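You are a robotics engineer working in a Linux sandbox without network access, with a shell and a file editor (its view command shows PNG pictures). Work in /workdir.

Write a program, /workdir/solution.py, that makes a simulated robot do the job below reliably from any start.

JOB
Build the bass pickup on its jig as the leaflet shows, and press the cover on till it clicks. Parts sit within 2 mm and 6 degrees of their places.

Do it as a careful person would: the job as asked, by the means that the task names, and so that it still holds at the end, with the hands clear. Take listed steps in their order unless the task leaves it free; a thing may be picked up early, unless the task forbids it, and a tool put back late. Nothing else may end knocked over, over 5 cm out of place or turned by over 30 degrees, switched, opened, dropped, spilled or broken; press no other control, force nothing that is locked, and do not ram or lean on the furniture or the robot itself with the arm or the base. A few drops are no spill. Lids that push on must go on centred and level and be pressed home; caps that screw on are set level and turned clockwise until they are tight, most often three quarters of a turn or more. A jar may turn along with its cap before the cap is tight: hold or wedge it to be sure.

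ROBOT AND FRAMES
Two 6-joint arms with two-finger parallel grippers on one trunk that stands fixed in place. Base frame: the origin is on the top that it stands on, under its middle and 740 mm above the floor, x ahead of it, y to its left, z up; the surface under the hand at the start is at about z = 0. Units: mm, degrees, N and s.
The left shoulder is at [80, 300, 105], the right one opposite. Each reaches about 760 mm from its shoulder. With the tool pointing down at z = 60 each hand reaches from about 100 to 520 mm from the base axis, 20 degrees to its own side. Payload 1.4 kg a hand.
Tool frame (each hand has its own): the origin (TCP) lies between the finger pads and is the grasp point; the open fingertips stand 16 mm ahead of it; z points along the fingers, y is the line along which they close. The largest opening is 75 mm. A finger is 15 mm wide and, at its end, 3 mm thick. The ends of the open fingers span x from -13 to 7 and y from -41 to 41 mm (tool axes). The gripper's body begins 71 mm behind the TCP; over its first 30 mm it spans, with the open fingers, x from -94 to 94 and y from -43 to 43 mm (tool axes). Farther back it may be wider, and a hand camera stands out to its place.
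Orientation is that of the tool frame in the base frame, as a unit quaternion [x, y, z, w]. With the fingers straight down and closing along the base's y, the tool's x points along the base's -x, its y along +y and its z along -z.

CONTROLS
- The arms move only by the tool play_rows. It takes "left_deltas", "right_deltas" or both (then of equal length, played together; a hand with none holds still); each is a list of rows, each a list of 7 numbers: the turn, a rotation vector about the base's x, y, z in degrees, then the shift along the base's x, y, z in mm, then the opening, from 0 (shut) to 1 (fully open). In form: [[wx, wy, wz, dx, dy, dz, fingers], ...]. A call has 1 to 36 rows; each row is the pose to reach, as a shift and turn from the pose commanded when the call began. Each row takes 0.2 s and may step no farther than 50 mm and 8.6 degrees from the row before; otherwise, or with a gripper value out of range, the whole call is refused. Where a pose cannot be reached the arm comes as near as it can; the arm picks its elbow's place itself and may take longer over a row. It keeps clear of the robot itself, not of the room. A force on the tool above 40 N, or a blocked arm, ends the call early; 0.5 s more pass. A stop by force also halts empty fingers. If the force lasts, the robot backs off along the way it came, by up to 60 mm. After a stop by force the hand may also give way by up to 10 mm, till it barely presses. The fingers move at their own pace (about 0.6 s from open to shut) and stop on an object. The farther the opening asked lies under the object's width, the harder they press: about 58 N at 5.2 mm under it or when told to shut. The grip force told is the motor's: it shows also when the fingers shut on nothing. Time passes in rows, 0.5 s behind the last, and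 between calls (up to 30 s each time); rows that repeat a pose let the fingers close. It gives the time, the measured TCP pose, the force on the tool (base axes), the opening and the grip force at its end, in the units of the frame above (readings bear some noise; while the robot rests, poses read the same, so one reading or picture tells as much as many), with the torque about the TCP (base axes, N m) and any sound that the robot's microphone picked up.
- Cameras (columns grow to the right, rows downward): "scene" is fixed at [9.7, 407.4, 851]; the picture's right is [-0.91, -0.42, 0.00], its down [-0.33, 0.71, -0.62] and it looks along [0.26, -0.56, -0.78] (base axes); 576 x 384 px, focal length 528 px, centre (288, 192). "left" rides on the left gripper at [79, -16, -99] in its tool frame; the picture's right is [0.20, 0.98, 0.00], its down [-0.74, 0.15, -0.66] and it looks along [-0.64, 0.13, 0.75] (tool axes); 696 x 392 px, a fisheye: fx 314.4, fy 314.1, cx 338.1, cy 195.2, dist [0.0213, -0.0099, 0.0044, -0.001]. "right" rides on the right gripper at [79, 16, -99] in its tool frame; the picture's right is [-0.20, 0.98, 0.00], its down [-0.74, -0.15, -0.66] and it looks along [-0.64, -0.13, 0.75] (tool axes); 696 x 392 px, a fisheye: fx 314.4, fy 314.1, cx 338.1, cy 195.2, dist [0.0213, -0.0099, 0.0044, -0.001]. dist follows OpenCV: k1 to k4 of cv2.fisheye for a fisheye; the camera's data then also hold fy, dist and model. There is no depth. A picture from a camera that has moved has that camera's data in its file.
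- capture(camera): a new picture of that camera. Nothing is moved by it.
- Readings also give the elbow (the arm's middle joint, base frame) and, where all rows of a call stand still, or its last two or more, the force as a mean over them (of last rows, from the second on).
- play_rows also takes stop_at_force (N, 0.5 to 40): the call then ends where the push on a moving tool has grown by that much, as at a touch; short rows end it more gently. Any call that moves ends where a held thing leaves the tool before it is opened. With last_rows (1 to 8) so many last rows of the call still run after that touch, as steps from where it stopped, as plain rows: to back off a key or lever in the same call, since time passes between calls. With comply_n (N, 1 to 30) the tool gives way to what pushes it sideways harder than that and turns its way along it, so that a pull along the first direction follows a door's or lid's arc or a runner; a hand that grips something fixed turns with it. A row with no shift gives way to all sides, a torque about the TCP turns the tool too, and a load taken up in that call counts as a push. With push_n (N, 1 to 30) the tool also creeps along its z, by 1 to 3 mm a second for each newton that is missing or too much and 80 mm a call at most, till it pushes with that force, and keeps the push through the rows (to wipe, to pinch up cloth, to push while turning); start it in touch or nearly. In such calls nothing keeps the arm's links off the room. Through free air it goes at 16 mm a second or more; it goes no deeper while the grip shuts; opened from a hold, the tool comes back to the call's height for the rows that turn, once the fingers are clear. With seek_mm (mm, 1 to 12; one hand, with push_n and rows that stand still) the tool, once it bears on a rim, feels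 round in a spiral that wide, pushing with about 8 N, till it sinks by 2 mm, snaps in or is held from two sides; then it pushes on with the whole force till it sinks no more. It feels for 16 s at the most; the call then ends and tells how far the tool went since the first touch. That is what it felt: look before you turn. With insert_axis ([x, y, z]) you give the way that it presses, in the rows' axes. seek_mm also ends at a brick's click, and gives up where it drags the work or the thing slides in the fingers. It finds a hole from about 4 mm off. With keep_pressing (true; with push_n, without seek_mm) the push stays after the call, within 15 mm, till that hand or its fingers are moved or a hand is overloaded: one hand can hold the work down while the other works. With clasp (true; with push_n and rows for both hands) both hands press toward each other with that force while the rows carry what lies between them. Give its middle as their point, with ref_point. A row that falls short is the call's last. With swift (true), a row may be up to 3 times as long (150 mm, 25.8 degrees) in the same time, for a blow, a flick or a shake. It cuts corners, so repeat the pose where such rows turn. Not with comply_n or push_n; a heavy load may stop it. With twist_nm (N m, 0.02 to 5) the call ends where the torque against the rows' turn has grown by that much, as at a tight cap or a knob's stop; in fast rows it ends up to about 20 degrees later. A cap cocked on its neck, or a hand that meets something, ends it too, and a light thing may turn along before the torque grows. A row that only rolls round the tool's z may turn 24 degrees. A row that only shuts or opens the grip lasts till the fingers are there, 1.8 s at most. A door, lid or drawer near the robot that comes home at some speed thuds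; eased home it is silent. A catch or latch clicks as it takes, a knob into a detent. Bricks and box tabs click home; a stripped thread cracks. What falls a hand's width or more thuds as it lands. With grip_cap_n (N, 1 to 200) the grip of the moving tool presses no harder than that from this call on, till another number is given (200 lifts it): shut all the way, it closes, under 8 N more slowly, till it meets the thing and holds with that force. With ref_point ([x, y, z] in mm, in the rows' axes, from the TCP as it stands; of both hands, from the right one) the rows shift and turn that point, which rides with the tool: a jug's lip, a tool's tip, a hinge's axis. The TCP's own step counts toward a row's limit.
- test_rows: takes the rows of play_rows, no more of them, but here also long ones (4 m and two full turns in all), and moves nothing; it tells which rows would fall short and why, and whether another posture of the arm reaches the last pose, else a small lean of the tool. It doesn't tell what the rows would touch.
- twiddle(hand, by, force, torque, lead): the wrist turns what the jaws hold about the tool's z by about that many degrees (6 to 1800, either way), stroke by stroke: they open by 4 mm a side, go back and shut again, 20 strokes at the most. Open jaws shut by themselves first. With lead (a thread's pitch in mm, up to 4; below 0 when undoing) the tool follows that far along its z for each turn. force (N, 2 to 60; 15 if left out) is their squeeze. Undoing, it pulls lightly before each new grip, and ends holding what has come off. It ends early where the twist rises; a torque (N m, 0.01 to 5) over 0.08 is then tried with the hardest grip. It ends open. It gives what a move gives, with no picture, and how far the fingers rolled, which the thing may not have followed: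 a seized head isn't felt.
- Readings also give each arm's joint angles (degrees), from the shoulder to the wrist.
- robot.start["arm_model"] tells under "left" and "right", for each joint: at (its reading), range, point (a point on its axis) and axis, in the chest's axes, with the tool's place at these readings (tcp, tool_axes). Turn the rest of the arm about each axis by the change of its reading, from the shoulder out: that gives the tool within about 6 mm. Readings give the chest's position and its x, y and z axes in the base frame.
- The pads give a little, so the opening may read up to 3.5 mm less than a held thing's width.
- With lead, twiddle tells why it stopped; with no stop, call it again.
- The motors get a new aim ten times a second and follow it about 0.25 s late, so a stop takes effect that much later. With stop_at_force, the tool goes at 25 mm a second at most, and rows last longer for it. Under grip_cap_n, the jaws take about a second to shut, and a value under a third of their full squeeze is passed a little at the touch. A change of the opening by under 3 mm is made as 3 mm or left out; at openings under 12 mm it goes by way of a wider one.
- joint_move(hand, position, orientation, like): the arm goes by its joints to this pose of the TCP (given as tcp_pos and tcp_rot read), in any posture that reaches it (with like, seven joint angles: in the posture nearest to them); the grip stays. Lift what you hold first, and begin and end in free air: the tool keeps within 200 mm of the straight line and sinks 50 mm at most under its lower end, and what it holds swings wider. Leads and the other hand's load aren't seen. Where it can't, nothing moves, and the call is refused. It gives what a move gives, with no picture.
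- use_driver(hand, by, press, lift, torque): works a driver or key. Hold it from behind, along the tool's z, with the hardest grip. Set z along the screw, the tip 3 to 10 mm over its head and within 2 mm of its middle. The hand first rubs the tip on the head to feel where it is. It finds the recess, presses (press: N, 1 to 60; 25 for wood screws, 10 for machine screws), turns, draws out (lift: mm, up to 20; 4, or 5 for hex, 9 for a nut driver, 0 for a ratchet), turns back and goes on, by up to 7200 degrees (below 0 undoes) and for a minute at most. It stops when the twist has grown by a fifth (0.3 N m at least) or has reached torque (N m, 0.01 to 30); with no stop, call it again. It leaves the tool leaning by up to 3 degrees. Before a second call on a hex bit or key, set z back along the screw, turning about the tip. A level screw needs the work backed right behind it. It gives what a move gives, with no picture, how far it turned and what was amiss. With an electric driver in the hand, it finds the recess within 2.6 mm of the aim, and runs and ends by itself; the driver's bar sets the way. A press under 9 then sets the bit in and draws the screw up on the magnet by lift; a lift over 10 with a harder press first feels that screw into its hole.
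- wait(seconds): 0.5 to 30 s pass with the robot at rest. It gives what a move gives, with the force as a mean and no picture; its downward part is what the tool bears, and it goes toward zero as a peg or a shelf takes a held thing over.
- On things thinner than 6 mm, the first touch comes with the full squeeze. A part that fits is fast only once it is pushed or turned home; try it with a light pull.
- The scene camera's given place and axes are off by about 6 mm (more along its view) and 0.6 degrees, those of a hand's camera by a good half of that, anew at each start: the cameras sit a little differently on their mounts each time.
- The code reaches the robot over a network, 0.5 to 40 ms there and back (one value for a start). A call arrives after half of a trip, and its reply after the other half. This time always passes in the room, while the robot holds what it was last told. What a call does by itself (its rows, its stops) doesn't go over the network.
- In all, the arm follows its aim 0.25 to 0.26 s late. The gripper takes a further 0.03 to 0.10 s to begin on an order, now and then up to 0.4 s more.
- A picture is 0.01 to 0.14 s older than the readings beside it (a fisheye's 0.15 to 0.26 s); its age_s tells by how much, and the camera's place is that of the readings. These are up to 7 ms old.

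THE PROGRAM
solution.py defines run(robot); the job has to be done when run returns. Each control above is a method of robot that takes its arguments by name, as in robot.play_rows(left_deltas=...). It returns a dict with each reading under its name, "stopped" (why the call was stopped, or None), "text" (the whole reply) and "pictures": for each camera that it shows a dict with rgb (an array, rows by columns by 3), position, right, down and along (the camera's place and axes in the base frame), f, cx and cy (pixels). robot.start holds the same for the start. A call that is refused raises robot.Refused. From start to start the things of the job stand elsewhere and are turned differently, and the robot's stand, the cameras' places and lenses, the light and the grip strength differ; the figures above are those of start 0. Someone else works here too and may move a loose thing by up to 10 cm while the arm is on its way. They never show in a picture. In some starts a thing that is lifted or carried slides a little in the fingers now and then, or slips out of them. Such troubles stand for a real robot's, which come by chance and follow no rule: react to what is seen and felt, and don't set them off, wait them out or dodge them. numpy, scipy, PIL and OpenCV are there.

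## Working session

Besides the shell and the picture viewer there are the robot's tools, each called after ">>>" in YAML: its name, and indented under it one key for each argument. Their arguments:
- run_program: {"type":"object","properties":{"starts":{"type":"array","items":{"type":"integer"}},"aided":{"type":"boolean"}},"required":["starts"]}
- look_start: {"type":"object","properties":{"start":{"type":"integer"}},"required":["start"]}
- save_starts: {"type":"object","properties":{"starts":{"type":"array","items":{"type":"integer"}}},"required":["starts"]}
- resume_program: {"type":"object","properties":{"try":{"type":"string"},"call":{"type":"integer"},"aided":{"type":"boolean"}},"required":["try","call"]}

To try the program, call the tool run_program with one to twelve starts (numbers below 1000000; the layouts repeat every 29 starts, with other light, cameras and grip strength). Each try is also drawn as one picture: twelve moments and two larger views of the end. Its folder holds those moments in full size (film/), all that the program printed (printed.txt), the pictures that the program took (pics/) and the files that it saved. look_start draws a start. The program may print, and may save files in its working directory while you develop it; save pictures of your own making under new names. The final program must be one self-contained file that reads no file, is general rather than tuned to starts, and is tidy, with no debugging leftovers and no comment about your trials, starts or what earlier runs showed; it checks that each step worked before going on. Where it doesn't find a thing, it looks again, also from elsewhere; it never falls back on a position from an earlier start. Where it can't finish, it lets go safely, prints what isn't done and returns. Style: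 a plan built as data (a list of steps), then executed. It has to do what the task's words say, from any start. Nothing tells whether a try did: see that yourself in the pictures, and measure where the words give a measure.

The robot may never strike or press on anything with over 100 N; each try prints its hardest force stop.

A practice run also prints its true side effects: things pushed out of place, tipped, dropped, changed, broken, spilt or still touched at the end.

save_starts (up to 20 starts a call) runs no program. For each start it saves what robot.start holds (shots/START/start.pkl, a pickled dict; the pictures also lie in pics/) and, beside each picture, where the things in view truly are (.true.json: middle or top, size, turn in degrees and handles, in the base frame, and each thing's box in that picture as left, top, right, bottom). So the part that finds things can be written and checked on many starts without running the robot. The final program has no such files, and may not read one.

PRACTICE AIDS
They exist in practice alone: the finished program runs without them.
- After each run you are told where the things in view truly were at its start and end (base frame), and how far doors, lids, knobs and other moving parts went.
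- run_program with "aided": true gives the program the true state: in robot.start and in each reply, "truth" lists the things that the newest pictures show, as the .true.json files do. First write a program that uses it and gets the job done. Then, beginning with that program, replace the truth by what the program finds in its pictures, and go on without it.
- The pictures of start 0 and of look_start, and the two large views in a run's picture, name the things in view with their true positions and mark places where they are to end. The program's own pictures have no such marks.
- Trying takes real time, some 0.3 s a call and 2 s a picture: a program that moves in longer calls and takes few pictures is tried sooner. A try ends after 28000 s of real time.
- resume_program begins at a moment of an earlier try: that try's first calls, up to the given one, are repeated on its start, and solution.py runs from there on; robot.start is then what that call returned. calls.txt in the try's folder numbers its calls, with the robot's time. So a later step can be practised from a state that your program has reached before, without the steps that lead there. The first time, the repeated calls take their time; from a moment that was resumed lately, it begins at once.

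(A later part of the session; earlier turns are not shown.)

```bash
cd /workdir; cat src/50_bench.py src/60_hand.py
```

```text
# ---------------------------------------------------------------- the things on the bench

@dataclass(eq=False)
class Kind:
    name: str
    shape: Shape
    colours: tuple
    count: int = 1
    fixed: bool = False
    tip: float = 0      # the height of the fingertips over its foot when it is held
    entry: float = 0    # the height over its seat at which it first meets the work
    rest: float = 0     # the height over its seat down to which the hand can bring it
    force: float = 30   # of the grip, in N


JIG = Kind("jig", jig_shape(), (PINE,), fixed=True)
STAND = Kind("stand", stand_shape(), (WALNUT,), fixed=True)
RACK = Kind("rack", rack_shape(), (WALNUT,), fixed=True)
PLATE = Kind("base plate", plate_shape(), (BRASS,), tip=0, entry=7, force=45)
COVER = Kind("cover", cover_shape(), (BLACK,), tip=8, entry=19, rest=1.5, force=25)
COIL = Kind("coil", coil_shape(), (CREAM,), count=2, tip=2.5, entry=9, force=25)
BAR = Kind("bar", bar_shape(), (SLATE,), tip=1.5, entry=3)
POLE = Kind("pole piece", pole_shape(), (STEEL, CREAM, SLATE), count=8, tip=14, entry=18.2, rest=8)
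KINDS = [JIG, STAND, RACK, PLATE, COVER, COIL, BAR, POLE]

LYING = flat(z=POLE.shape.size[0] / 2) @ pose(rot((0, np.pi / 2, 0))) @ flat(z=-POLE.shape.size[2] / 2)
UPENDED = flat(z=POLE.shape.size[2]) @ DOWN
ROBOT = [prism(104, 104, 52, 0, 60), prism(80, 80, 40, 0, 500),
         *(prism(84, 84, 42, 0, 140, (60, y)) for y in (-300, 300))]
FIT_ERROR = spread(.08, .06)


class Thing:
    """Its pose T is in the base frame, or in the tool frame of the arm that holds it."""

    def __init__(self, kind, T):
        self.kind, self.shape, self.T = kind, kind.shape, T
        self.holder, self.built, self.seen, self.fit = None, False, None, None
        self.hits = self.misses = 0

    def shift(self, correction):
        self.T = self.T @ step_of(correction)

    @property
    def middle(self):
        return apply(self.T, UP * self.shape.size[2] / 2)

    @property
    def points(self):
        return apply(self.T, self.shape.edges[:, :3])

    @property
    def solids(self):
        return moved(self.shape.solids, self.T)

    @property
    def loose(self):
        return not (self.kind.fixed or self.built or self.holder)

    @property
    def lying(self):
        return self.kind is POLE and tilt(self.T) > 45

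    def play(self, turn, shift):
        """The covariance of a twist about the tool's axes between the fingertips if it is held, else about level ones."""
        into = adjoint(inv(self.T) @ pose(p=.75 * TIP if self.holder else self.T[:3, 3]))
        return into @ spread(turn, shift) @ into.T


class Ground:
    """A map of where the bare mat, or a known thing on it, has been seen."""
    CELL, CORNER = 4, np.array([-100, -720])

    def __init__(self):
        self.bare, self.covered = np.zeros((2, 210, 360), np.uint8)
        self.points = np.dstack([np.indices(self.bare.shape).transpose(1, 2, 0) * self.CELL + self.CORNER, self.covered])
        self.depth = np.zeros(self.bare.shape)

    def cells(self, points):
        return np.clip(((points[:, :2] - self.CORNER) / self.CELL).round(), 0, np.subtract(self.bare.shape, 1)).astype(int)

    def note(self, view, camera, things):
        ahead = apply(inv(camera), self.points)
        near = np.linalg.norm(ahead, axis=2) < 2.2 * camera[2, 3]
        uv = view.pixels(ahead[near])
        self.bare[near] |= view.inside(uv) & (view.colour_at(uv) == MAT)
        for thing in things:
            cv2.fillConvexPoly(self.covered, cv2.convexHull(self.cells(thing.points)[:, ::-1].astype(np.int32)), 1)
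        self.depth = cv2.distanceTransform(1 - (self.bare | self.covered), cv2.DIST_L2, 5) * self.CELL

    def height(self, points):
        """How high unknown things may rise at these places: the wider a thing, the higher."""
        return 2 * np.maximum(self.depth[tuple(self.cells(points).T)] - 10, 0)

    def open_places(self, radius):
        return self.points[::2, ::2][cv2.distanceTransform(self.bare, cv2.DIST_L2, 5)[::2, ::2] * self.CELL > radius]


class Bench:
    """Keeps track of the things, from the pictures that it is given."""

    def __init__(self, known):
        self.known, self.things, self.ground = known, [], Ground()

    def all(self, kind):
        return [t for t in self.things if t.kind is kind]

    def held(self, arm):
        return next((t for t in self.things if t.holder is arm), None)

    def forget(self, thing):
        self.known.leave(thing)
        self.things.remove(thing)

    def clearance(self, tool, width, without):
        """The room round a hand with its fingers this far open. Room below the hand counts 3 mm more."""
        tool = raised(tool, 3)
        points, solids = apply(tool, hand_points(width)), moved(hand_solids(width) + [CAMERA_SOLID], tool)
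        room = min((points[:, 2] - self.ground.height(points)).min() + 1, gap(points, ROBOT))
        for thing in self.things:
            near = np.linalg.norm(thing.middle[:2] - tool[:2, 3]) < 170 + thing.shape.size[0] / 2
            if near and not thing.holder and thing is not without:
                room = min(room, gap(points, thing.solids), gap(thing.points, solids))
        return room

    def floor(self, point):
        """The height of the fixed or built things at a place."""
        heights = np.arange(60, 0, -.1)
        column = np.c_[np.tile(point[:2], (len(heights), 1)), heights]
        inside = np.zeros(len(heights), bool)
        for thing in self.things:
            if thing.kind.fixed or thing.built:
                for s in thing.solids:
                    inside |= (column @ s[:, :3].T <= s[:, 3]).all(1)
        return heights[inside].max(initial=0)

    # ---- what handling tells

    def attach(self, thing, arm):
        """The fingers have shut on the thing, which centres it between the pads and turns it square to them."""
        thing.T, thing.holder = inv(arm.tool) @ thing.T, arm
        self.known.change(thing.slot, self.known.select(thing.slot) - adjoint(inv(thing.T)) @ arm.tool_errors(),
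                          thing.play((8, .5, 6), (.25, 4, .25)))
        for _ in range(2):
            across, middle = thing.T[1, :3], UP * thing.shape.size[2] / 2
            axes = np.eye(3)[[2] if thing.kind is POLE else [0, 2]]
            rows = np.vstack([np.r_[np.cross(middle, across), across], np.c_[np.cross(axes, across), 0 * axes]])
            self.known.measure(rows @ self.known.select(thing.slot), -np.r_[thing.middle[1], axes @ across],
                               np.diag([.5] + [1 * DEG] * len(axes)) ** 2)

    def carried_errors(self, thing):
        return self.known.select(thing.slot) + adjoint(inv(thing.T)) @ thing.holder.tool_errors()

    def detach(self, thing):
        self.known.change(thing.slot, self.carried_errors(thing), spread(.7, (.5, .5, 1.2)))
        thing.T, thing.holder = thing.holder.tool @ thing.T, None

    def touch(self, thing, base, higher):
        """The held thing bears on the base, which shows that it is so much higher over it than was thought."""
        self.known.loosen(thing.slot, thing.play((.1, .5, .1), (.7, .05, .7)))
        G = self.carried_errors(thing) - adjoint(inv(thing.holder.tool @ thing.T) @ base.T) @ self.known.select(base.slot)
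        self.known.measure(G[5:], [higher], np.eye(1) * .4 ** 2)

    def tie(self, thing, base, place, noise):
        """The thing sits at a place on another."""
        self.known.change(thing.slot, adjoint(inv(place)) @ self.known.select(base.slot), noise)
        thing.T = base.T @ place

    # ---- following known things

    def relative(self, thing, arm):
        """The thing's pose in the arm's camera, and its twist as a linear function of the filter's errors."""
        C = inv(arm.mount if thing.holder else arm.camera) @ thing.T
        camera = arm.mount_errors() + (0 if thing.holder else adjoint(inv(arm.mount)) @ arm.tool_errors())
        return C, self.known.select(thing.slot) - adjoint(inv(C)) @ camera

    def blockers(self, arm, C, shape, but=None):
        """The solids that may hide a shape at C, in the camera's frame."""
        from_tool, from_base = inv(arm.mount), inv(arm.camera)
        solids = moved(hand_solids(arm.width + 1), from_tool)
        for other in self.things:
            if other is not but and other.holder in (None, arm):
                D = (from_tool if other.holder else from_base) @ other.T
                span = sum(np.linalg.norm(s.size * (.5, .5, 1)) / np.linalg.norm(P[:3, 3])
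                           for s, P in ((shape, C), (other.shape, D)))
                if np.linalg.norm(unit(C[:3, 3]) - unit(D[:3, 3])) < 1.2 * span:
                    solids += moved(other.shape.solids, D)
        return solids

    def calibrate(self, arm, view):
        """Finds where the camera sits on the hand from the outline of the open fingers."""
        C = inv(arm.mount)
        G = -adjoint(inv(C)) @ arm.mount_errors()
        cov = self.known.of(G) + spread(.2, .15)
        fit = Fit(view, fingers_shape(arm.width), C).run(cov)
        if fit.share > .6:
            self.known.learn(G, cov, twist_of(inv(C) @ fit.C), fit.information)
        return fit.share > .6

    def track(self, thing, arm, view):
        """Looks for a thing where it is expected. Gives True if it is there, False if not, None if it can't tell."""
        C, G = self.relative(thing, arm)
        distance, cov = np.linalg.norm(C[:3, 3]), self.known.of(G) + FIT_ERROR
        sure = np.sqrt(np.trace(cov[3:, 3:])) < thing.shape.size[0] / 2
        if C[2, 3] < 0 or distance > (380 if thing.kind is POLE else 500) or thing.kind is POLE and not sure:
            return None
        blockers = self.blockers(arm, C, thing.shape, thing)
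        fit = Fit(view, thing.shape, C, blockers)
        if len(fit.points) < 12 or fit.exposed < (.4 if thing.loose else .15):
            return None
        slip = thing.play((.1, .3, .1), (.15, .05, .15)) * bool(thing.holder)
        fit.run(cov + slip)
        if fit.share < .85 and not thing.kind.fixed and distance < 300:
            far = thing.play((1, 6, 1), (3, .2, 3)) if thing.holder else thing.play((.5, .5, 5), (4, 4, .3))
            other = Fit(view, thing.shape, C, blockers).run(cov + far)
            if other.share > max(fit.share + .15, .7):
                fit, slip = other, far
        thing.fit = fit
        if fit.share < .55 or len(fit.points) < 12 or fit.coloured((MAT,), 0) > .6:
            return False if sure and fit.exposed > .5 and distance < 380 else None
        self.known.loosen(thing.slot, slip)
        self.known.learn(G, cov + slip, twist_of(inv(C) @ fit.C), fit.information)
        return True

    def review(self, arm, view):
        """Updates the things in the picture, and forgets those that aren't there or are listed twice."""
        def order(thing):
            return thing.holder is not arm, KINDS.index(thing.kind), np.linalg.norm(thing.middle - arm.tool[:3, 3])
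        for thing in sorted((t for t in self.things if t.holder in (None, arm)), key=order):
            if thing.built and thing.kind is POLE:
                continue
            thing.seen = self.track(thing, arm, view)
            if thing.seen:
                thing.hits, thing.misses = thing.hits + 1, 0
            thing.misses += thing.seen is False
            if thing.holder or thing.built:
                continue
            gone = thing.seen is False and thing.loose and thing.fit.coloured((MAT,), 0) > .6
            twice = any(t is not thing and t.loose and t.hits >= thing.hits and
                        np.linalg.norm(t.middle - thing.middle) < 7 for t in self.all(thing.kind))
            if gone or twice or thing.misses >= thing.hits:
                self.forget(thing)

    # ---- finding new things

    def patches(self, arm, view, colours):
        """The rays, in the base frame, of each patch of these colours that no known thing accounts for."""
        camera = arm.camera
        mask = cv2.morphologyEx(np.isin(view.colours, colours).astype(np.uint8), cv2.MORPH_OPEN,
                                np.ones((4, 4) if STEEL in colours else (1, 1), np.uint8))
        count, labels, stats, _ = cv2.connectedComponentsWithStats(mask)
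        taken = [s for t in self.things if not t.holder and set(t.kind.colours) & set(colours) for s in t.solids[:2]]
        hand = moved(hand_solids(arm.width) + [s for t in self.things if t.holder is arm for s in t.solids], arm.tool)
        for label in range(1, count):
            u, v, w, h, area = stats[label]
            if area < 25:
                continue
            uv = np.argwhere(labels[v:v + h, u:u + w] == label)[::1 + area // 500, ::-1] + (u, v)
            rays = view.rays(uv) @ camera[:3, :3].T
            rays = rays[view.inside(uv) & (rays[:, 2] < -.25)]
            ground = camera[:3, 3] - rays * camera[2, 3] / rays[:, 2:]
            free = ~hidden(ground, camera[:3, 3], hand, 2.5)
            if free.sum() >= 20 and hidden(ground[free], camera[:3, 3], taken, 2).mean() < .6:
                yield rays[free]

    def guesses(self, kind, rays, eye):
        """Poses in which a thing of this kind would make such a patch, each with its doubt in tilt and height."""
        def on_plane(z):
            return (eye + rays * (z - eye[2]) / rays[:, 2:])[:, :2]
        length, width, height = kind.shape.size
        mid = {COIL: height, BAR: 14, PLATE: 6, JIG: 7}.get(kind, height / 2)
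        centre, sides, angle = cv2.minAreaRect(on_plane(mid).astype(np.float32))
        angle += 90 * (sides[1] > sides[0])
        slant = np.linalg.norm(centre - eye[:2]) / eye[2]
        smear = 12 + slant * (20 if kind in (PLATE, STAND) else height)
        if np.linalg.norm(np.r_[centre, 0] - eye) > (380 if kind is POLE else 480):
            return
        if kind is POLE:
            if 7 < max(sides) < 22 + smear and 4 < min(sides) < 26:
                angle += 180 * (apply(inv(flat(*centre, 0, angle)), eye)[0] < 0)
                for z in {self.floor(on_plane(level + mid).mean(0)) for level in (0, 9, 17)}:
                    yield flat(*on_plane(z + mid).mean(0), z), .05, .1 + .4 * (z > 0)
                    yield flat(*on_plane(z + width / 2).mean(0), z, angle) @ LYING, .05, .1 + .4 * (z > 0)
        elif .75 * length < max(sides) < 1.1 * length + smear and .6 * width < min(sides) < 1.1 * width + smear:
            if kind is PLATE:
                yield flat(*centre, 4, angle), 7, 6
            elif kind is BAR:
                yield flat(*centre, 9, angle), 1.5, 6
            else:
                z = 0 if kind.fixed else max(self.floor(p) for p in cv2.boxPoints((centre, (length, width), angle)))
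                for turn in (0, 90, 180, 270) if kind is STAND else (0,):
                    yield flat(*centre, z / 2, angle + turn), *((6, 6) if z else (.05, .1))

    def attempt(self, kind, T, lean, rise, arm, view):
        """Fits a guess. Gives the fit, the guess and the guess's covariance."""
        prior = Thing(kind, T).play((lean, lean, 30), (40, 40, rise))
        C = inv(arm.camera) @ T
        G = adjoint(inv(C)) @ (arm.mount_errors() + adjoint(inv(arm.mount)) @ arm.tool_errors())
        ray, off = unit(inv(C)[:3, 3]), 1.5 + kind.shape.size[0] / 35
        patch = block_diag(np.outer(T[2, :3], T[2, :3]) / ((25 if kind is POLE else 4) * DEG) ** 2,
                           (np.eye(3) - np.outer(ray, ray)) / off ** 2)
        cov = self.known.of(G) + prior + FIT_ERROR
        fit = Fit(view, kind.shape, C, self.blockers(arm, C, kind.shape))
        fit.search(np.linalg.inv(np.linalg.inv(cov) + patch))
        fit.refine(C, cov, (4, 3, 2, 1.5, 1.5))
        return fit, T, prior

    def convincing(self, kind, fit):
        """The edges fit, the thing has its colour, and it has the mat or wood round it."""
        if fit.share < .7 or fit.exposed < .45 or len(fit.points) < 14 or fit.coloured(kind.colours, .5) < .5:
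            return False
        uv, normals, _ = fit.image()
        outside = uv + 6 * normals
        round_it = fit.view.rays(outside) @ fit.C[:3, :3] * 900 + inv(fit.C)[:3, 3]
        outside = outside[~hidden(round_it, inv(fit.C)[:3, 3], kind.shape.solids, 1)]
        return np.isin(fit.view.colour_at(outside), (MAT, PINE, WALNUT)).sum() > .5 * len(outside)

    def discover(self, arm, view):
        """Adds the missing things that the picture shows."""
        for kind in KINDS:
            for rays in list(self.patches(arm, view, kind.colours)) if len(self.all(kind)) < kind.count else ():
                tries = [self.attempt(kind, *guess, arm, view) for guess in self.guesses(kind, rays, arm.camera[:3, 3])]
                tries = [t for t in tries if self.convincing(kind, t[0])]
                if tries and not (kind.fixed and self.all(kind)):
                    self.admit(kind, *max(tries, key=lambda t: t[0].share), arm)

    def admit(self, kind, fit, guess, prior, arm):
        middle = Thing(kind, arm.camera @ fit.C).middle
        if any(not t.holder and gap(middle[None], t.solids[:1]) < 3 * (kind is POLE) for t in self.things):
            return
        thing = Thing(kind, guess)
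        self.known.join(thing, prior)
        self.things.append(thing)
        C, G = self.relative(thing, arm)
        self.known.learn(G, self.known.of(G) + FIT_ERROR, twist_of(inv(C) @ fit.C), fit.information)
        thing.hits, thing.seen, thing.fit = 1, True, fit


# ---------------------------------------------------------------- moving an arm

class Mishap(Exception):
    """Something went wrong that another attempt may put right."""


class Failure(Exception):
    """The job can't go on."""


def between(A, B, share):
    return pose(A[:3, :3] @ rot(share * rotvec(inv(A) @ B)), A[:3, 3] + share * (B[:3, 3] - A[:3, 3]))


def turned(T, turn, about):
    """T turned by a rotation vector of the base frame about a point."""
    return pose(rot(turn), about) @ pose(p=-np.asarray(about)) @ T


class Hand(ArmModel):
    """Moves an arm to true poses. Its aim is the pose last commanded, which the soft joints only come near."""

    def __init__(self, robot, side, known, hands):
        super().__init__(robot.start, side, known)
        self.robot, self.hands = robot, hands
        self.aim, self.opening = self.read, OPEN
        self.calibrations, self.parked, self.sounds = 0, True, []

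    @property
    def lag(self):
        """How far the tool is over its aim."""
        return (self.read - self.aim)[2, 3]

    def play(self, aims, **options):
        """Plays a row for each aim."""
        while aims:
            turns = [rotvec(T @ inv(self.aim)) / DEG for T in aims[:36]]
            rows = [np.r_[turn, T[:3, 3] - self.aim[:3, 3], self.opening / OPEN].tolist()
                    for turn, T in zip(itertools.takewhile(lambda t: np.linalg.norm(t) < 150, turns), aims)]
            try:
                reply = self.robot.play_rows(**{self.side + "_deltas": rows}, **options)
            except self.robot.Refused as refusal:
                raise Mishap(f"a move was refused ({refusal})") from refusal
            for hand in self.hands:
                hand.note(reply)
            self.aim, aims = aims[len(rows) - 1], aims[len(rows):]
            if reply.get("heard"):
                self.sounds.append(str(reply["heard"]))
            if reply["stopped"]:
                self.aim = self.read
                raise Mishap(f"the {self.side} arm stopped ({reply['stopped']})")

    def follow(self, aims, pace=30, **options):
        """Goes through the aims in straight lines, at most pace mm a row."""
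        rows = [self.aim]
        for T in aims:
            start, twist = rows[-1], twist_of(inv(rows[-1]) @ T)
            n = int(max(np.linalg.norm(twist[3:]) / pace, np.linalg.norm(twist[:3]) / DEG / 8)) + 1
            rows += [between(start, T, (i + 1) / n) for i in range(n)]
        self.play(rows[1:] + rows[-1:], **options)

    def go(self, *poses, **options):
        self.follow([self.reading_for(T)[0] for T in poses], **options)

    def grip(self, opening, **options):
        self.opening = opening
        self.play([self.aim] * 3, **options)

    def wiggle(self, radius):
        angles = np.linspace(0, 4 * np.pi, 17)
        self.play([flat(*radius * np.sin(a / 4) ** .5 * np.array([np.cos(a), np.sin(a)])) @ self.aim for a in angles])

    def nudge(self, T, gain=1.):
        """The aim, shifted and turned by what the tool lacks to the pose T."""
        goal = self.reading_for(T, self.q)[0]
        return pose(rot(gain * rotvec(goal @ inv(self.read))) @ self.aim[:3, :3],
                    self.aim[:3, 3] + gain * (goal - self.read)[:3, 3])

    def miss(self, T, span=50):
        """How far the fingertips, or points within span of them, are from where they would be at T."""
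        error = twist_of(pose(p=-TIP) @ inv(T) @ self.tool @ pose(p=TIP))
        return np.linalg.norm(error * (span, span, span, 1, 1, 1))

    def settle(self, T, tolerance=1., tries=6, **options):
        for _ in range(tries):
            if self.miss(T) < tolerance:
                return True
            self.follow([self.nudge(T, .85)], **options)
        return self.miss(T) < tolerance

    def distance(self, point):
        return np.linalg.norm((point - self.chain.foot)[:2])

    def twist(self, T):
        """How far the wrist is turned from straight at T, in degrees."""
        return abs((heading(T @ DOWN) - self.chain.bearing(T[:3, 3]) + 180) % 360 - 180)

    def reaches(self, T):
        return self.reading_for(T)[2] > 1.5

    def within_reach(self, T):
        """T, with the fingers leaning outward as far as the wrist needs to get there."""
        axis = rot(UP * self.chain.bearing(T[:3, 3]) * DEG) @ (0, -1, 0)
        leaning = (turned(T, axis * lean * DEG, apply(T, TIP)) for lean in range(0, 45, 4))
        return next((L for L in leaning if self.reaches(L)), T)

    def route(self, A, B):
        """Poses on a line from A to B that bends round the arm's foot, with the wrist turning the way it can."""
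        def wrist(T):
            return rotvec(flat(yaw=-self.chain.bearing(T[:3, 3])) @ T @ DOWN)
        foot = self.chain.foot[:2]
        radii = [np.linalg.norm(T[:2, 3] - foot) for T in (A, B)]
        bearings = [self.chain.bearing(T[:3, 3]) for T in (A, B)]
        n = int(max(np.linalg.norm((B - A)[:3, 3]) / 28, abs(bearings[1] - bearings[0]) / 7)) + 2
        poses = []
        for share in np.arange(1, n) / n:
            p = A[:3, 3] + share * (B - A)[:3, 3]
            p[:2] = foot + unit(p[:2] - foot) * max(np.linalg.norm(p[:2] - foot), min(*radii, 200))
            R = rot(UP * self.chain.bearing(p) * DEG) @ rot(wrist(A) + share * (wrist(B) - wrist(A))) @ DOWN[:3, :3]
            poses.append(self.within_reach(pose(R, p)))
        return poses + [B]

    def travel(self, T, height):
        """Up to the height, if the tool is lower, across and down to T."""
        A, B = (self.within_reach(raised(P, max(height - P[2, 3], 0))) for P in (self.tool, T))
        self.go(A, *self.route(A, B), T, pace=32)
```

```bash
cd /workdir; cat src/70_builder.py
```

```text
# ---------------------------------------------------------------- choosing how to hold and where to put

class Seat:
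    """Where a part is to go: a place on a base thing, or on the mat. It may sit there in any of the twin poses."""

    def __init__(self, kind, base, place, twins=None):
        self.kind, self.base, self.place = kind, base, place
        self.entry, self.rest = (kind.entry, kind.rest) if base else (2, 0)
        self.twins = twins or [flat(yaw=yaw) for yaw in range(0, 360, 20 if kind is POLE else 180)]

    def at(self, height=0., aside=(0, 0)):
        return (self.base.T if self.base else np.eye(4)) @ self.place @ flat(*aside, height)


@dataclass
class Grasp:
    hand: Hand
    grip: np.ndarray    # the tool's pose in the thing's frame
    opening: float


def pinch(x, tip, yaw, pitch, roll=0):
    """The tool's pose with the lowest corner of the fingertips at this height. Below zero they pitch off the camera."""
    lean = rot((roll * DEG, 0, 0)) @ rot((0, pitch * DEG, 0))
    return flat(x, 0, tip + 7 * abs(np.sin(pitch * DEG)), yaw) @ pose(lean) @ DOWN @ pose(p=-TIP)


class Planner:
    def __init__(self, bench, hands):
        self.bench, self.hands = bench, hands

    def nearest_hand(self, point):
        return min(self.hands, key=lambda hand: hand.distance(point))

    def grips(self, thing, hand):
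        """Tool poses in the thing's frame that could hold it, each with a cost and as they are once it hangs square."""
        kind = thing.kind
        if thing.lying:
            for yaw, pitch in itertools.product((0, 180), (-40, 50, 0, -20)):
                yield abs(pitch) / 10, *[inv(LYING) @ pinch(0, .5, yaw, pitch)] * 2
        elif kind is POLE:
            outward = hand.chain.bearing(thing.middle) - heading(thing.T)
            for turn, pitch in itertools.product(range(-100, 101, 20), (0, -10, -20, -30, -38, 15)):
                yield abs(pitch), *[pinch(0, kind.tip, outward + turn, pitch)] * 2
        else:
            shifts = (0,) if kind is BAR else (0, -12, 12, -24, 24)
            rolls = (0,) if kind is PLATE else (0, -7, 7, -13, 13)
            for yaw, pitch, x, roll in itertools.product((0, 180), (0, -10, -20, -30, 12), shifts, rolls):
                tip = kind.tip + thing.shape.size[1] / 2 * abs(np.sin(roll * DEG))
                yield abs(pitch) + abs(x) + 3 * abs(roll), pinch(x, tip, yaw, pitch, roll), pinch(x, tip, yaw, pitch)

    def twin(self, thing, hand, held, seat):
        """The twin pose in which the hand can set down a part that it holds at this pose, or None."""
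        def tool(twin, height):
            return seat.at(height) @ twin @ inv(held)
        for twin in sorted(seat.twins, key=lambda twin: hand.twist(tool(twin, 0))):
            low = tool(twin, seat.rest)
            if low[2, 2] < -.55 and hand.twist(low) < 125 and hand.reaches(tool(twin, seat.entry + 6)):
                if hand.reaches(low) and self.bench.clearance(low, thing.shape.size[1] + 6, thing) > 1:
                    return twin
        return None

    def grasp(self, thing, seat):
        """The handiest grasp with room for the fingers that also brings the thing to the seat, or None."""
        options = [(cost + hand.distance(thing.middle) / 40 + hand.twist(thing.T @ grip) / 15, hand, grip, square)
                   for hand in self.hands if max(hand.distance(thing.middle), hand.distance(seat.at()[:3, 3])) < 625
                   for cost, grip, square in self.grips(thing, hand) if hand.twist(thing.T @ grip) < 125]
        width, best, most = thing.shape.size[1], None, .5
        for _, hand, grip, square in sorted(options, key=lambda option: option[0]):
            tool = thing.T @ grip
            if not (hand.reaches(raised(tool, 12)) and hand.reaches(tool)):
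                continue
            room, opening = max((min(self.bench.clearance(tool, w, thing), 3), w) for w in (width + 13, width + 7))
            if room > most and self.twin(thing, hand, inv(square), seat) is not None:
                best, most = Grasp(hand, grip, opening), room
                if room == 3:
                    break
        return best

    def spots(self, thing, start):
        """Some free seats on the mat that suit both the hand that has to fetch the thing and the one that builds."""
        radius = max(thing.shape.size[0] / 2 + 18, 34)
        hands = [thing.holder or self.nearest_hand(start), self.nearest_hand(self.bench.all(JIG)[0].middle)]
        places = self.bench.ground.open_places(radius)
        for other in self.bench.things:
            if other is not thing and not other.holder:
                places = places[cdist(places[:, :2], other.points[::3, :2]).min(1) > radius]
        reach = cdist(places, [hand.chain.foot for hand in hands])
        cost = np.abs(reach - 300).max(1) + .2 * np.linalg.norm(places - start, axis=1)
        for _ in range(4):
            if np.isfinite(cost).any():
                place = places[cost.argmin()]
                cost[np.linalg.norm(places - place, axis=1) < 45] = np.inf
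                yield flat(*place, np.mean([hand.chain.bearing(place) for hand in hands]))

    def resting_places(self, thing, start):
        """Seats on the mat for a thing that is now at the start; a pole piece stands there if it can."""
        spots = list(self.spots(thing, start))
        if thing.kind is not POLE:
            return [Seat(thing.kind, None, spot) for spot in spots]
        standing = [flat(yaw=yaw) @ end for yaw in range(0, 360, 20) for end in (np.eye(4), UPENDED)]
        lying = [flat(yaw=yaw) @ LYING for yaw in (0, 180)]
        return [Seat(POLE, None, spot, twins) for twins in (standing, lying) for spot in spots]


# ---------------------------------------------------------------- doing the job

# Where to look from: the distance and outward bearing from the arm's foot, the fingers' pitch and the wrist's turn.
VIEWS = [(170, bearing, 20, 0) for bearing in (-10, -50, -90)] + \
        [(330, bearing, 0, 0) for bearing in (-75, -50, -25, 0, 25, 50)] + [(170, 70, 20, 0), (170, 30, 20, 0)]
MORE_VIEWS = [(250, bearing, 18, 0) for bearing in range(-90, 61, 30)] + \
             [(radius, bearing, 0, turn) for radius in (200, 400) for bearing in range(-60, 41, 33) for turn in (-75, 75)]
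PARKED = (180, 30, 0, 0)
HIGH = 122    # the tool's height for passing over unknown things
ATTEMPTS = 8


class Builder:
    def __init__(self, robot):
        self.robot, self.known, self.hands = robot, Filter(), []
        for side in ("left", "right"):
            self.hands.append(Hand(robot, side, self.known, self.hands))
        self.bench = Bench(self.known)
        self.planner = Planner(self.bench, self.hands)
        self.work = {}              # the jig and the parts built so far, by name
        self.clue = np.zeros(3)     # where something was last taken or lost

    # ---- looking

    def look(self, hand):
        view = View(self.robot.capture(camera=hand.side)["pictures"][hand.side])
        hand.mounts.append(inv(hand.read) @ view.given)
        if hand.calibrations < 2 and hand.width > OPEN - 5:
            hand.calibrations += self.bench.calibrate(hand, view)
        self.bench.review(hand, view)
        self.bench.discover(hand, view)
        if len(hand.mounts) > 2:
            self.bench.ground.note(view, hand.camera, [t for t in self.bench.things if t.hits > 1 and not t.holder])
        return view

    def viewpoint(self, hand, radius, bearing, pitch, turn):
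        foot = hand.chain.foot
        return hand.within_reach(flat(*foot, bearing * np.sign(foot[1])) @ pinch(radius, HIGH - TIP[2], turn, pitch))

    def look_from(self, hand, T):
        hand.opening = OPEN
        hand.travel(T, HIGH)
        hand.parked = False
        self.look(hand)

    def park(self, but=None):
        for hand in self.hands:
            if hand is not but and not hand.parked:
                hand.opening = OPEN
                hand.travel(self.viewpoint(hand, *PARKED), HIGH)
                hand.parked = True

    def search(self, kind):
        """The things of a kind that aren't built in yet. Looks round till it has one, first near the clue."""
        def found():
            return [t for t in self.bench.all(kind) if not t.built]

        def remoteness(option):
            return np.linalg.norm((apply(option[1], (-50, 0, 0)) - self.clue)[:2]) + 100 * option[0].parked
        views = [] if found() else [(hand, self.viewpoint(hand, *v)) for hand in self.hands for v in MORE_VIEWS + VIEWS]
        for hand, T in sorted(views, key=remoteness):
            self.park(but=hand)
            self.look_from(hand, T)
            if found():
                break
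        if not found():
            raise Failure(f"no {kind.name} is to be seen")
        return found()

    def confirm(self, thing, hand):
        """Makes sure that the thing that the hand goes for is there."""
        view = self.look(hand)
        if thing in self.bench.things and not thing.seen:
            self.bench.forget(thing)
            self.bench.discover(hand, view)
        if thing not in self.bench.things:
            raise Mishap(f"the {thing.kind.name} isn't where it was")

    # ---- moving parts

    def cruise(self, hand):
        """The height of the tool at which it and its load pass over the known things."""
        held = self.bench.held(hand)
        tallest = max(t.points[:, 2].max() for t in self.bench.things if not t.holder)
        return max(tallest, 30) + 22 + max(TIP[2], held.T[2, 3] if held else 0)

    def holds(self, thing, hand):
        return abs(hand.width + 1 - thing.shape.size[1]) < 3

    def take(self, thing, grasp):
        def tool(height=0.):
            return raised(thing.T @ grasp.grip, height)
        hand, self.clue = grasp.hand, thing.middle
        self.park(but=hand)
        above = thing.points[:, 2].max() - apply(tool(), TIP)[2] + 8
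        hand.opening = min(grasp.opening + 25, OPEN)
        hand.travel(hand.within_reach(tool(above + 22)), HIGH if hand.parked else self.cruise(hand))
        hand.parked = False
        self.confirm(thing, hand)
        hand.opening = grasp.opening
        hand.settle(hand.within_reach(tool(above)), 1.5, 5, pace=10)
        hand.follow([hand.nudge(tool(1))], pace=8)
        hand.settle(tool(), .8, 4)
        self.confirm(thing, hand)
        if hand.miss(tool()) > 1.5 and not hand.settle(tool(), 2.5, 3):
            raise Mishap(f"the fingers don't get round the {thing.kind.name}")
        if thing.kind is PLATE:
            hand.follow([raised(hand.aim, -3)])
        hand.grip(0, grip_cap_n=thing.kind.force)
        if not self.holds(thing, hand):
            hand.grip(grasp.opening)
            raise Mishap(f"the fingers have missed the {thing.kind.name}")
        self.bench.attach(thing, hand)
        hand.go(hand.within_reach(raised(hand.tool, 25)), pace=8)
        self.inspect(thing, hand)

    def inspect(self, thing, hand):
        """Makes sure that the thing is still in the fingers, and sees how it lies there."""
        if not self.holds(thing, hand):
            raise Mishap(f"the {thing.kind.name} has slipped out")
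        self.look(hand)

    def lower(self, thing, seat, twin, aside, till):
        """Lowers the held thing in line with its seat, down to a height or till it bears. Gives the height reached."""
        hand = thing.holder
        free_lag = hand.lag
        for step in range(40):
            height = (inv(seat.at()) @ hand.tool @ thing.T @ inv(twin))[2, 3]
            if height < till or hand.lag > free_lag + 8:
                break
            if height > seat.entry - 1:
                goal = seat.at(height, aside) @ twin @ inv(thing.T)
                astray = hand.miss(goal, thing.shape.size[0] / 2 + 15) > .6 + .03 * step
                down = 2.5 if height > seat.entry + 5 else .3 if astray and height < seat.entry + 2.5 else 1.5
                hand.follow([raised(hand.nudge(goal, .6), -down)], pace=2)
            else:
                hand.follow([raised(hand.aim, -3.5)], pace=1.5)
        return height

    def put(self, thing, seat):
        """Carries the held thing to the seat, lowers it in and lets go. Gives the twin pose that it took."""
        def tool(height, aside=(0, 0)):
            return seat.at(height, aside) @ twin @ inv(thing.T)
        hand = thing.holder
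        twin = self.planner.twin(thing, hand, thing.T, seat)
        if twin is None:
            raise Mishap(f"the {thing.kind.name} can't be set down as it is held")
        hand.travel(hand.within_reach(tool(seat.entry + 16)), self.cruise(hand))
        self.inspect(thing, hand)
        for aside in np.array([(0, 0), (0, 0), (1, 0), (-1, 0), (0, 1), (0, -1)]):
            hand.follow([hand.nudge(hand.within_reach(tool(seat.entry + 8, aside)))], pace=5)
            if seat.base:
                self.lower(thing, seat, twin, aside, seat.entry + 4)
                self.inspect(thing, hand)
            height = self.lower(thing, seat, twin, aside, seat.rest - 3)
            if seat.base and thing.kind is not POLE and (height > seat.rest + 1.5 or thing.kind is BAR):
                hand.wiggle(3.5)
                height = self.lower(thing, seat, twin, aside, seat.rest - 3)
            if height < seat.rest + 2.5 or not seat.base:
                break
            if thing.kind is POLE and abs(height - seat.entry) < 4:
                self.bench.touch(thing, seat.base, seat.entry - height)
            hand.go(hand.within_reach(tool(seat.entry + 13)), pace=5)
        else:
            raise Mishap(f"the {thing.kind.name} doesn't go in")
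        hand.follow([raised(hand.aim, 6)])
        hand.grip(thing.shape.size[1] + 6)
        self.bench.detach(thing)
        self.clue = thing.middle
        hand.go(hand.within_reach(raised(hand.tool, thing.shape.size[2] - thing.kind.tip + 14)), pace=8)
        return twin

    def lay_down(self, thing, seat):
        hand, twin = thing.holder, self.put(thing, seat)
        if thing.kind is POLE:
            self.bench.forget(thing)
        self.overlook(hand, seat.at() @ twin)

    def overlook(self, hand, T):
        """Looks at a place from above."""
        outward = hand.chain.bearing(T[:3, 3])
        hand.opening = OPEN
        hand.travel(hand.within_reach(flat(*T[:2, 3], 0, outward) @ pinch(-10, 75, 0, 0)), self.cruise(hand))
        self.look(hand)

    def set_aside(self, things):
        """Moves one of the things to a handy, free place."""
        for thing in things:
            for seat in self.planner.resting_places(thing, thing.middle):
                grasp = self.planner.grasp(thing, seat)
                if grasp:
                    self.take(thing, grasp)
                    return self.lay_down(thing, seat)
        self.bench.forget(things[0])
        raise Mishap(f"no hand gets at the {things[0].kind.name}")

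    def recover(self):
        """Empties the hands after a mishap and has a look at the place."""
        for hand in self.hands:
            thing = self.bench.held(hand)
            if thing:
                self.clue = apply(hand.tool, thing.middle)
                if self.holds(thing, hand):
                    seats = self.planner.resting_places(thing, self.clue)
                    seats = [s for s in seats if self.planner.twin(thing, hand, thing.T, s) is not None]
                    if not seats:
                        raise Failure(f"there is no place for the {thing.kind.name}")
                    self.lay_down(thing, seats[0])
                    continue
                self.bench.forget(thing)
            if not hand.parked:
                self.overlook(hand, pose(p=self.clue if hand.distance(self.clue) < 620 else hand.tool[:3, 3]))

    def press(self, hand, T, limit, until=None):
        """Presses down on a place with the shut fingertips, up to a force or until a sound is heard."""
        tool = hand.within_reach(raised(flat(*T[:3, 3], hand.chain.bearing(T[:3, 3])) @ pinch(0, 0, 0, 0), 8))
        hand.opening = 0
        hand.travel(hand.within_reach(raised(tool, 10)), self.cruise(hand))
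        hand.settle(tool, 1.2)
        free = hand.force[2]
        for _ in range(30):
            level = raised(tool, hand.tool[2, 3] - tool[2, 3])
            hand.follow([raised(hand.nudge(level, .5), -5)], pace=2)
            if hand.force[2] - free > limit or np.linalg.norm(hand.force) > 36 or until and until():
                break
        hand.go(hand.within_reach(raised(tool, 12)), pace=10)

    def seated(self, thing, seat, twin, hand):
        """Whether a part that was just let go sits in its seat."""
        for again in (False, True):
            if thing.kind is POLE:
                self.bench.tie(thing, seat.base, seat.place @ twin, spread(.3, (.2, .2, 2)))
            if again:
                self.overlook(hand, seat.at())
            view = self.look(hand)
            if thing.kind is POLE:
                thing.seen = self.bench.track(thing, hand, view)
            off = twist_of(inv(seat.at() @ twin) @ thing.T)
            high = off[5] > 1.5 + (seat.rest if thing.kind is COVER else 0)
            if thing.seen and not high and np.hypot(*off[3:5]) < 1.5 and np.linalg.norm(off[:3]) < 2.5 * DEG:
                return True
            if thing.seen and high and not again and thing.kind is POLE:
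                self.press(hand, raised(thing.T, thing.shape.size[2]), 15)
        return False

    # ---- the steps: each gives True once it is done, and is called again till then

    def survey(self):
        for hand in self.hands:
            self.look(hand)
            for view in VIEWS:
                T = self.viewpoint(hand, *view)
                if all(abs(T[1, 3] - jig.middle[1]) < 430 for jig in self.bench.all(JIG)):
                    self.look_from(hand, T)
            self.park()
        self.work["jig"] = self.search(JIG)[0]
        return True

    def clear_jig(self):
        jig = self.work["jig"]
        on_jig = [t for t in self.bench.things if t.loose and gap(t.points * (1, 1, 0), jig.solids[:1]) < 1]
        if all(t.kind is PLATE for t in on_jig):
            return True
        self.set_aside(sorted(on_jig, key=lambda t: t.kind is PLATE))

    def fit(self, name, kind, base, place):
        seat = Seat(kind, self.work[base], place)
        things = sorted(self.search(kind), key=lambda t: (t.hits < 2, np.linalg.norm(t.middle - seat.at()[:3, 3])))
        for thing in things:
            grasp = not thing.lying and self.planner.grasp(thing, seat)
            if grasp:
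                self.take(thing, grasp)
                twin = self.put(thing, seat)
                thing.built = True
                thing.built = self.seated(thing, seat, twin, grasp.hand)
                if not thing.built:
                    raise Mishap(f"the {name} doesn't sit right")
                self.work[name] = thing
                return True
        self.set_aside(things)

    def snap(self, name):
        def heard():
            return any("snap" in sound or "click" in sound for sound in hand.sounds)
        cover = self.work[name]
        hand = self.planner.nearest_hand(cover.middle)
        self.park(but=hand)
        hand.travel(hand.within_reach(raised(hand.tool, 1)), HIGH if hand.parked else 0)
        hand.parked = False
        self.press(hand, raised(cover.T, cover.shape.size[2]), 40, heard)
        if not heard():
            raise Mishap("the cover doesn't click")
        return True

    def retire(self):
        self.park()
        return True

    def carry_out(self, action, arguments):
        troubled = False
        for _ in range(ATTEMPTS):
            try:
                if troubled:
                    self.recover()
                troubled = False
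                if getattr(self, action)(*arguments):
                    return
            except Mishap as mishap:
                troubled = True
                print(f"Trying again: {mishap}.")
        raise Failure("it didn't work in several attempts")

    def let_go(self):
        """Sets down what is held, as well as it can be done, and takes the hands away."""
        for action in (self.recover, self.park):
            with contextlib.suppress(Mishap, Failure):
                action()


def make_plan():
    """The steps of the leaflet: what each is for, the Builder's method and its arguments."""
    coils = {"first coil": 15, "second coil": -15}
    poles = itertools.product(coils, (-28.5, -9.5, 9.5, 28.5))
    return [
        ("find the jig and the parts", "survey", ()),
        ("clear the jig", "clear_jig", ()),
        ("set the base plate on the jig's pins", "fit", ("base plate", PLATE, "jig", flat(z=20.2))),
        ("lay the bar between the studs", "fit", ("bar", BAR, "base plate", flat(z=2.3))),
        *((f"set the {name} on its posts", "fit", (name, COIL, "base plate", flat(0, y, 9.1)))
          for name, y in coils.items()),
        *((f"put in pole piece {n}", "fit", (f"pole piece {n}", POLE, coil, flat(x, 0, -6.4)))
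          for n, (coil, x) in enumerate(poles, 1)),
        ("set the cover on", "fit", ("cover", COVER, "base plate", flat(z=2.3))),
        ("press the cover till it clicks", "snap", ("cover",)),
        ("take the hands clear", "retire", ()),
    ]


def run(robot):
    builder, plan = Builder(robot), make_plan()
    for index, (_, action, arguments) in enumerate(plan):
        try:
            builder.carry_out(action, arguments)
        except Failure as failure:
            builder.let_go()
            print(f"Stopped, as {failure}. Not done: {'; '.join(step[0] for step in plan[index:])}.")
            return
    print("The pickup is built and its cover has clicked.")
```

```bash
cd /workdir; cat dev/hook.py dev/st.py dev/sh.py dev/sub.py dev/viz.py tmp/t.py; ls runs; ls start0/pics
```

```text
# development wrapper: logs, drawn views and checkpoints round the real program
import sys,pickle,os,time,re,traceback
from viz import *
import lib
class Rec:
    def __init__(s,r): s.r=r; s.start=r.start; s.Refused=r.Refused; s.log=[]; s.last={}
    def __getattr__(s,n):
        def f(**kw):
            r=s.last=getattr(s.r,n)(**kw); s.log.append((n,kw,{k:v for k,v in r.items() if k not in('pictures','truth')}))
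            if r.get('heard') or r.get('stopped'): note('  HEARD',r.get('heard'),'STOP',r.get('stopped'),[round(np.linalg.norm(r[h+'_ft_force']),1) for h in('left','right')])
            return r
        return f
LOG=None; CUR=None
def note(*a):
    global LOG
    LOG=LOG or open('dev.txt','w'); print(CUR.n if CUR else 0,*a,file=LOG,flush=True)
def err(A,B):
    t=twist_of(inv(A)@B); return np.r_[t[3:],t[:3]/DEG].round(1)
class P(pickle.Pickler):
    def persistent_id(s,o): return ('kind',o.name) if isinstance(o,Kind) else ('shape',next((k.name for k in KINDS if k.shape is o),None)) if isinstance(o,Shape) else ('robot',0) if isinstance(o,Rec) else ('none',0) if isinstance(o,Fit) else None
class U(pickle.Unpickler):
    def persistent_load(s,p):
        k=next((k for k in KINDS if k.name==p[1]),None); return {'kind':k,'shape':k and k.shape,'robot':s.robot,'none':None}[p[0]]
def load(path,robot=None):
    u=U(open(path,'rb')); u.robot=robot; return u.load()
class X(Builder):
    base=0; step=0; truth=None
    def save(s,name):
        d={k:v for k,v in s.__dict__.items() if k not in('shots',)}; d['base']=s.n; P(open(name+'.pkl','wb')).dump(d)
    @property
    def n(s): return s.base+len(s.robot.log)
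    def look(s,h):
        t0=time.process_time(); before=set(s.bench.things); import io; b=io.BytesIO(); P(b).dump({k:v for k,v in s.__dict__.items() if k!='shots'})
        v=super().look(h); r=s.robot.last; s.truth=r.get('truth'); p=r['pictures'][h.side]
        fits=[t for t in s.bench.things if t.fit is not None and t.fit.view is v]
        cv2.imwrite(f'v{s.n:03d}.jpg',draw(p['rgb'],[t.fit for t in fits],2,text=f'{s.n}')[...,::-1],[1,88])
        import gzip; pickle.dump(dict(n=s.n,pic=p,side=h.side,truth=s.truth,state=b.getvalue()),gzip.open(f's{s.n:03d}.pkl','wb',1))
        one=lambda t:f"{t.kind.name[:4]}@{t.middle[0]:.0f},{t.middle[1]:.0f},{t.middle[2]:.0f}"+(f"t{tilt(t.T):.0f}" if tilt(t.T)>2 else '')
        note(f'  look {h.side[0]} {time.process_time()-t0:.1f}s',' '.join(f"{'*' if t.holder else ''}{t.kind.name[:2]}{t.fit.share*100:.0f}{'' if t.seen else '!' if t.seen is False else '?'}" for t in fits),*['+'+one(t) for t in s.bench.things if t not in before],*['-'+one(t) for t in before if t not in s.bench.things])
        return v
    def true(s,kind,near):
        L=[t for t in s.truth or [] if kind.name[-4:] in t['name'] and 'leaf' not in t['name'] and 'bridge' not in t['name']]
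        return [(t['centre'],t['yaw'],t['tilt']) for t in sorted(L,key=lambda t:np.linalg.norm(t['centre']-near))[:1]]
    def take(s,t,g):
        note(f'TAKE {t.kind.name} {t.middle.round()} t{tilt(t.T):.0f} {g.hand.side} r{g.hand.distance(t.middle):.0f} grip',g.grip[:3,3].round(),(rotvec(g.grip@DOWN)/DEG).round(),g.opening)
        super().take(t,g); note('  held w',g.hand.width,err(inv(g.grip),t.T))
    def lower(s,t,seat,twin,aside,till):
        h=t.holder; tr=[]; f=h.follow
        def follow(*a,**k): f(*a,**k); tr.append(np.r_[(inv(seat.at())@h.tool@t.T@inv(twin))[:3,3],h.lag])
        h.follow=follow
        try: z=super().lower(t,seat,twin,aside,till)
        finally: del h.follow
        note('  lower',aside,' '.join('%.1f,%.1f,%.1f/%.0f'%tuple(x) for x in tr),'F',h.force[2]); return z
    def put(s,t,seat):
        note('PUT',t.kind.name,'on',seat.base.kind.name if seat.base else seat.at()[:2,3]); return super().put(t,seat)
    def seated(s,t,seat,twin,h):
        ok=super().seated(t,seat,twin,h); note('  SEATED' if ok else '  NOT SEATED',t.seen,t.fit and round(t.fit.share,2),err(seat.at()@twin,t.T),s.true(t.kind,t.middle)); return ok
    def recover(s): note('RECOVER'); super().recover()
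    def carry_out(s,action,args):
        s.save(f'c{s.n}'); note('STEP',s.step,action,args[:1],f't{s.robot.log[-1][2].get("time") if s.robot.log else 0}'); super().carry_out(action,args); s.step+=1
        if action=='survey': note(describe(s.bench))
def dev_run(robot,ck=None,stop=99):
    global CUR
    robot=Rec(robot); x=X(robot) if not ck else X.__new__(X)
    if ck: x.__dict__.update(load(ck,robot))
    CUR=x; plan=make_plan()[x.step:stop]; t0=time.time()
    def pr(*a): note('PRINT',*a); print(x.n,*[str(v)[:110] for v in a])
    lib.print=pr; lib.Builder=lambda r:x; lib.make_plan=lambda:plan
    try: lib.run(robot)
    finally: pickle.dump(robot.log,open('log.pkl','wb')); note('END',round(time.time()-t0),'s real')
import sys,gzip,io,glob; sys.path.insert(0,'/workdir/dev')
from hook import *
def rdir(run):
    run=str(run).split('_'); return glob.glob(f'/workdir/runs/{int(run[0]):03d}_start{run[1] if len(run)>1 else "*"}')[0]
def state(run,n):
    """the builder as it was before the look at call n, and that shot"""
    s=pickle.load(gzip.open(f'{rdir(run)}/s{n:03d}.pkl')); u=U(io.BytesIO(s['state'])); u.robot=None
    b=Builder.__new__(Builder); b.__dict__.update(u.load()); s['hand']=next(h for h in b.hands if h.side==s['side'])
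    class R:
        def capture(self,camera): return {'pictures':{camera:s['pic']}}
    b.robot=R(); return b,s
def calls(run): return pickle.load(open(rdir(run)+'/log.pkl','rb'))
import gzip,pickle,sys,cv2,glob,numpy as np
# sh.py run[_start] cols scale box|- n n n   (drawn views v###.png, box in units of the 696x392 picture)
run=sys.argv[1].split('_'); d=glob.glob(f'/workdir/runs/{int(run[0]):03d}_start{run[1] if len(run)>1 else "*"}')[0]
cols,sc=int(sys.argv[2]),float(sys.argv[3]); box=None if sys.argv[4]=='-' else list(map(int,sys.argv[4].split(',')))
ims=[]
for n in sys.argv[5:]:
    if n[0]=='r': im=np.ascontiguousarray(pickle.load(gzip.open(f'{d}/s{int(n[1:]):03d}.pkl'))['pic']['rgb'][...,::-1]).astype(np.uint8); im=cv2.resize(im[::-1,::-1] if im.shape[1]==696 else im,(1392,784),interpolation=cv2.INTER_CUBIC)
    else: im=cv2.imread(f'{d}/v{int(n):03d}.jpg')
    if box: x,y,w,h=[2*b for b in box]; im=im[y:y+h,x:x+w]
    im=cv2.resize(im,None,fx=sc/2,fy=sc/2,interpolation=cv2.INTER_AREA if sc<2 else cv2.INTER_CUBIC); cv2.putText(im,n,(im.shape[1]-45,15),0,.5,(0,255,255),1); ims.append(im)
while len(ims)%cols: ims.append(ims[0]*0)
cv2.imwrite('/workdir/tmp/a.png',np.vstack([np.hstack(ims[i:i+cols]) for i in range(0,len(ims),cols)]))
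def sub(p,a,b):
    p=p if '/' in p else __import__('glob').glob('/workdir/src/'+p+'*.py')[0]
    s=open(p).read(); assert s.count(a)==1,(p,s.count(a),a); open(p,'w').write(s.replace(a,b))
from lib import *
np.set_printoptions(precision=2,suppress=True,linewidth=170)
def draw(rgb,fits,scale=2,box=None,text=''):
    im=cv2.resize(np.ascontiguousarray(rgb).astype(np.uint8),None,fx=scale,fy=scale,interpolation=cv2.INTER_CUBIC)
    for f in fits:
        if f is None or not len(f.points): continue
        uv=f.view.pixels(apply(f.C,f.points)); good=getattr(f,'good',np.zeros(len(uv),bool))
        for p,g in zip(uv,good): cv2.circle(im,tuple(int(x) for x in ((p+.5)*scale-.5)*8),8,(0,255,255) if g else (255,0,0),-1,cv2.LINE_AA,3)
    im=im[::-1,::-1]
    if box is not None:
        x,y,w,h=[int(b*scale) for b in box]; im=im[y:y+h,x:x+w]
    im=im.copy(); cv2.putText(im,text,(5,15),0,.5,(255,255,0),1); return im
def sheet(ims,cols,path='/workdir/tmp/a.png'):
    ims=list(ims)
    while len(ims)%cols: ims.append(ims[0]*0)
    cv2.imwrite(path,np.vstack([np.hstack(ims[i:i+cols]) for i in range(0,len(ims),cols)])[...,::-1])
PAL=np.array([(40,110,60),(230,180,110),(130,60,20),(255,230,0),(255,255,220),(0,0,0),(70,90,200),(170,170,170),(255,0,255)],np.uint8)
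def describe(b):
    return '; '.join(f"{t.kind.name[:5]} {t.middle[0]:.0f},{t.middle[1]:.0f},{t.middle[2]:.1f} y{heading(t.T):.0f} t{tilt(t.T):.0f} h{t.hits}" for t in sorted(b.things,key=lambda t:KINDS.index(t.kind)))
import json,glob
def truth(s):
    out={}
    for c in ['scene','left','right']:
        for t in json.load(open(f'shots/{s}/pics/000_{c}.true.json'))['things']:
            out[(t['name'],tuple(t['centre']))]=t
    return list(out.values())
if __name__=='__main__':
  names=set()
  for s in range(0,32):
    T=truth(s)
    print('---',s)
    for n in ['brass base plate','alnico bar','wound coil','pickup cover']:
        print('  ',n,' | '.join(f"{[int(x) for x in t['centre']]} y{t['yaw']:.0f} t{t['tilt']} {t['foot_top_z']}" for t in T if t['name']==n))
    print('   poles',' '.join(f"{[int(x) for x in t['centre']]}"+(f"t{t['tilt']}" if t['tilt'] else '') for t in T if t['name']=='pole piece'))
    names|={t['name'] for t in T}
  print(names)
002_start1
004_start3
005_start3
006_start3
006_start32
006_start61
007_start3
008_start3
009_start3
010_start32
011_start32
012_start32
013_start3
000_left.json
000_left.png
000_right.json
000_right.png
000_scene.json
000_scene.png
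```

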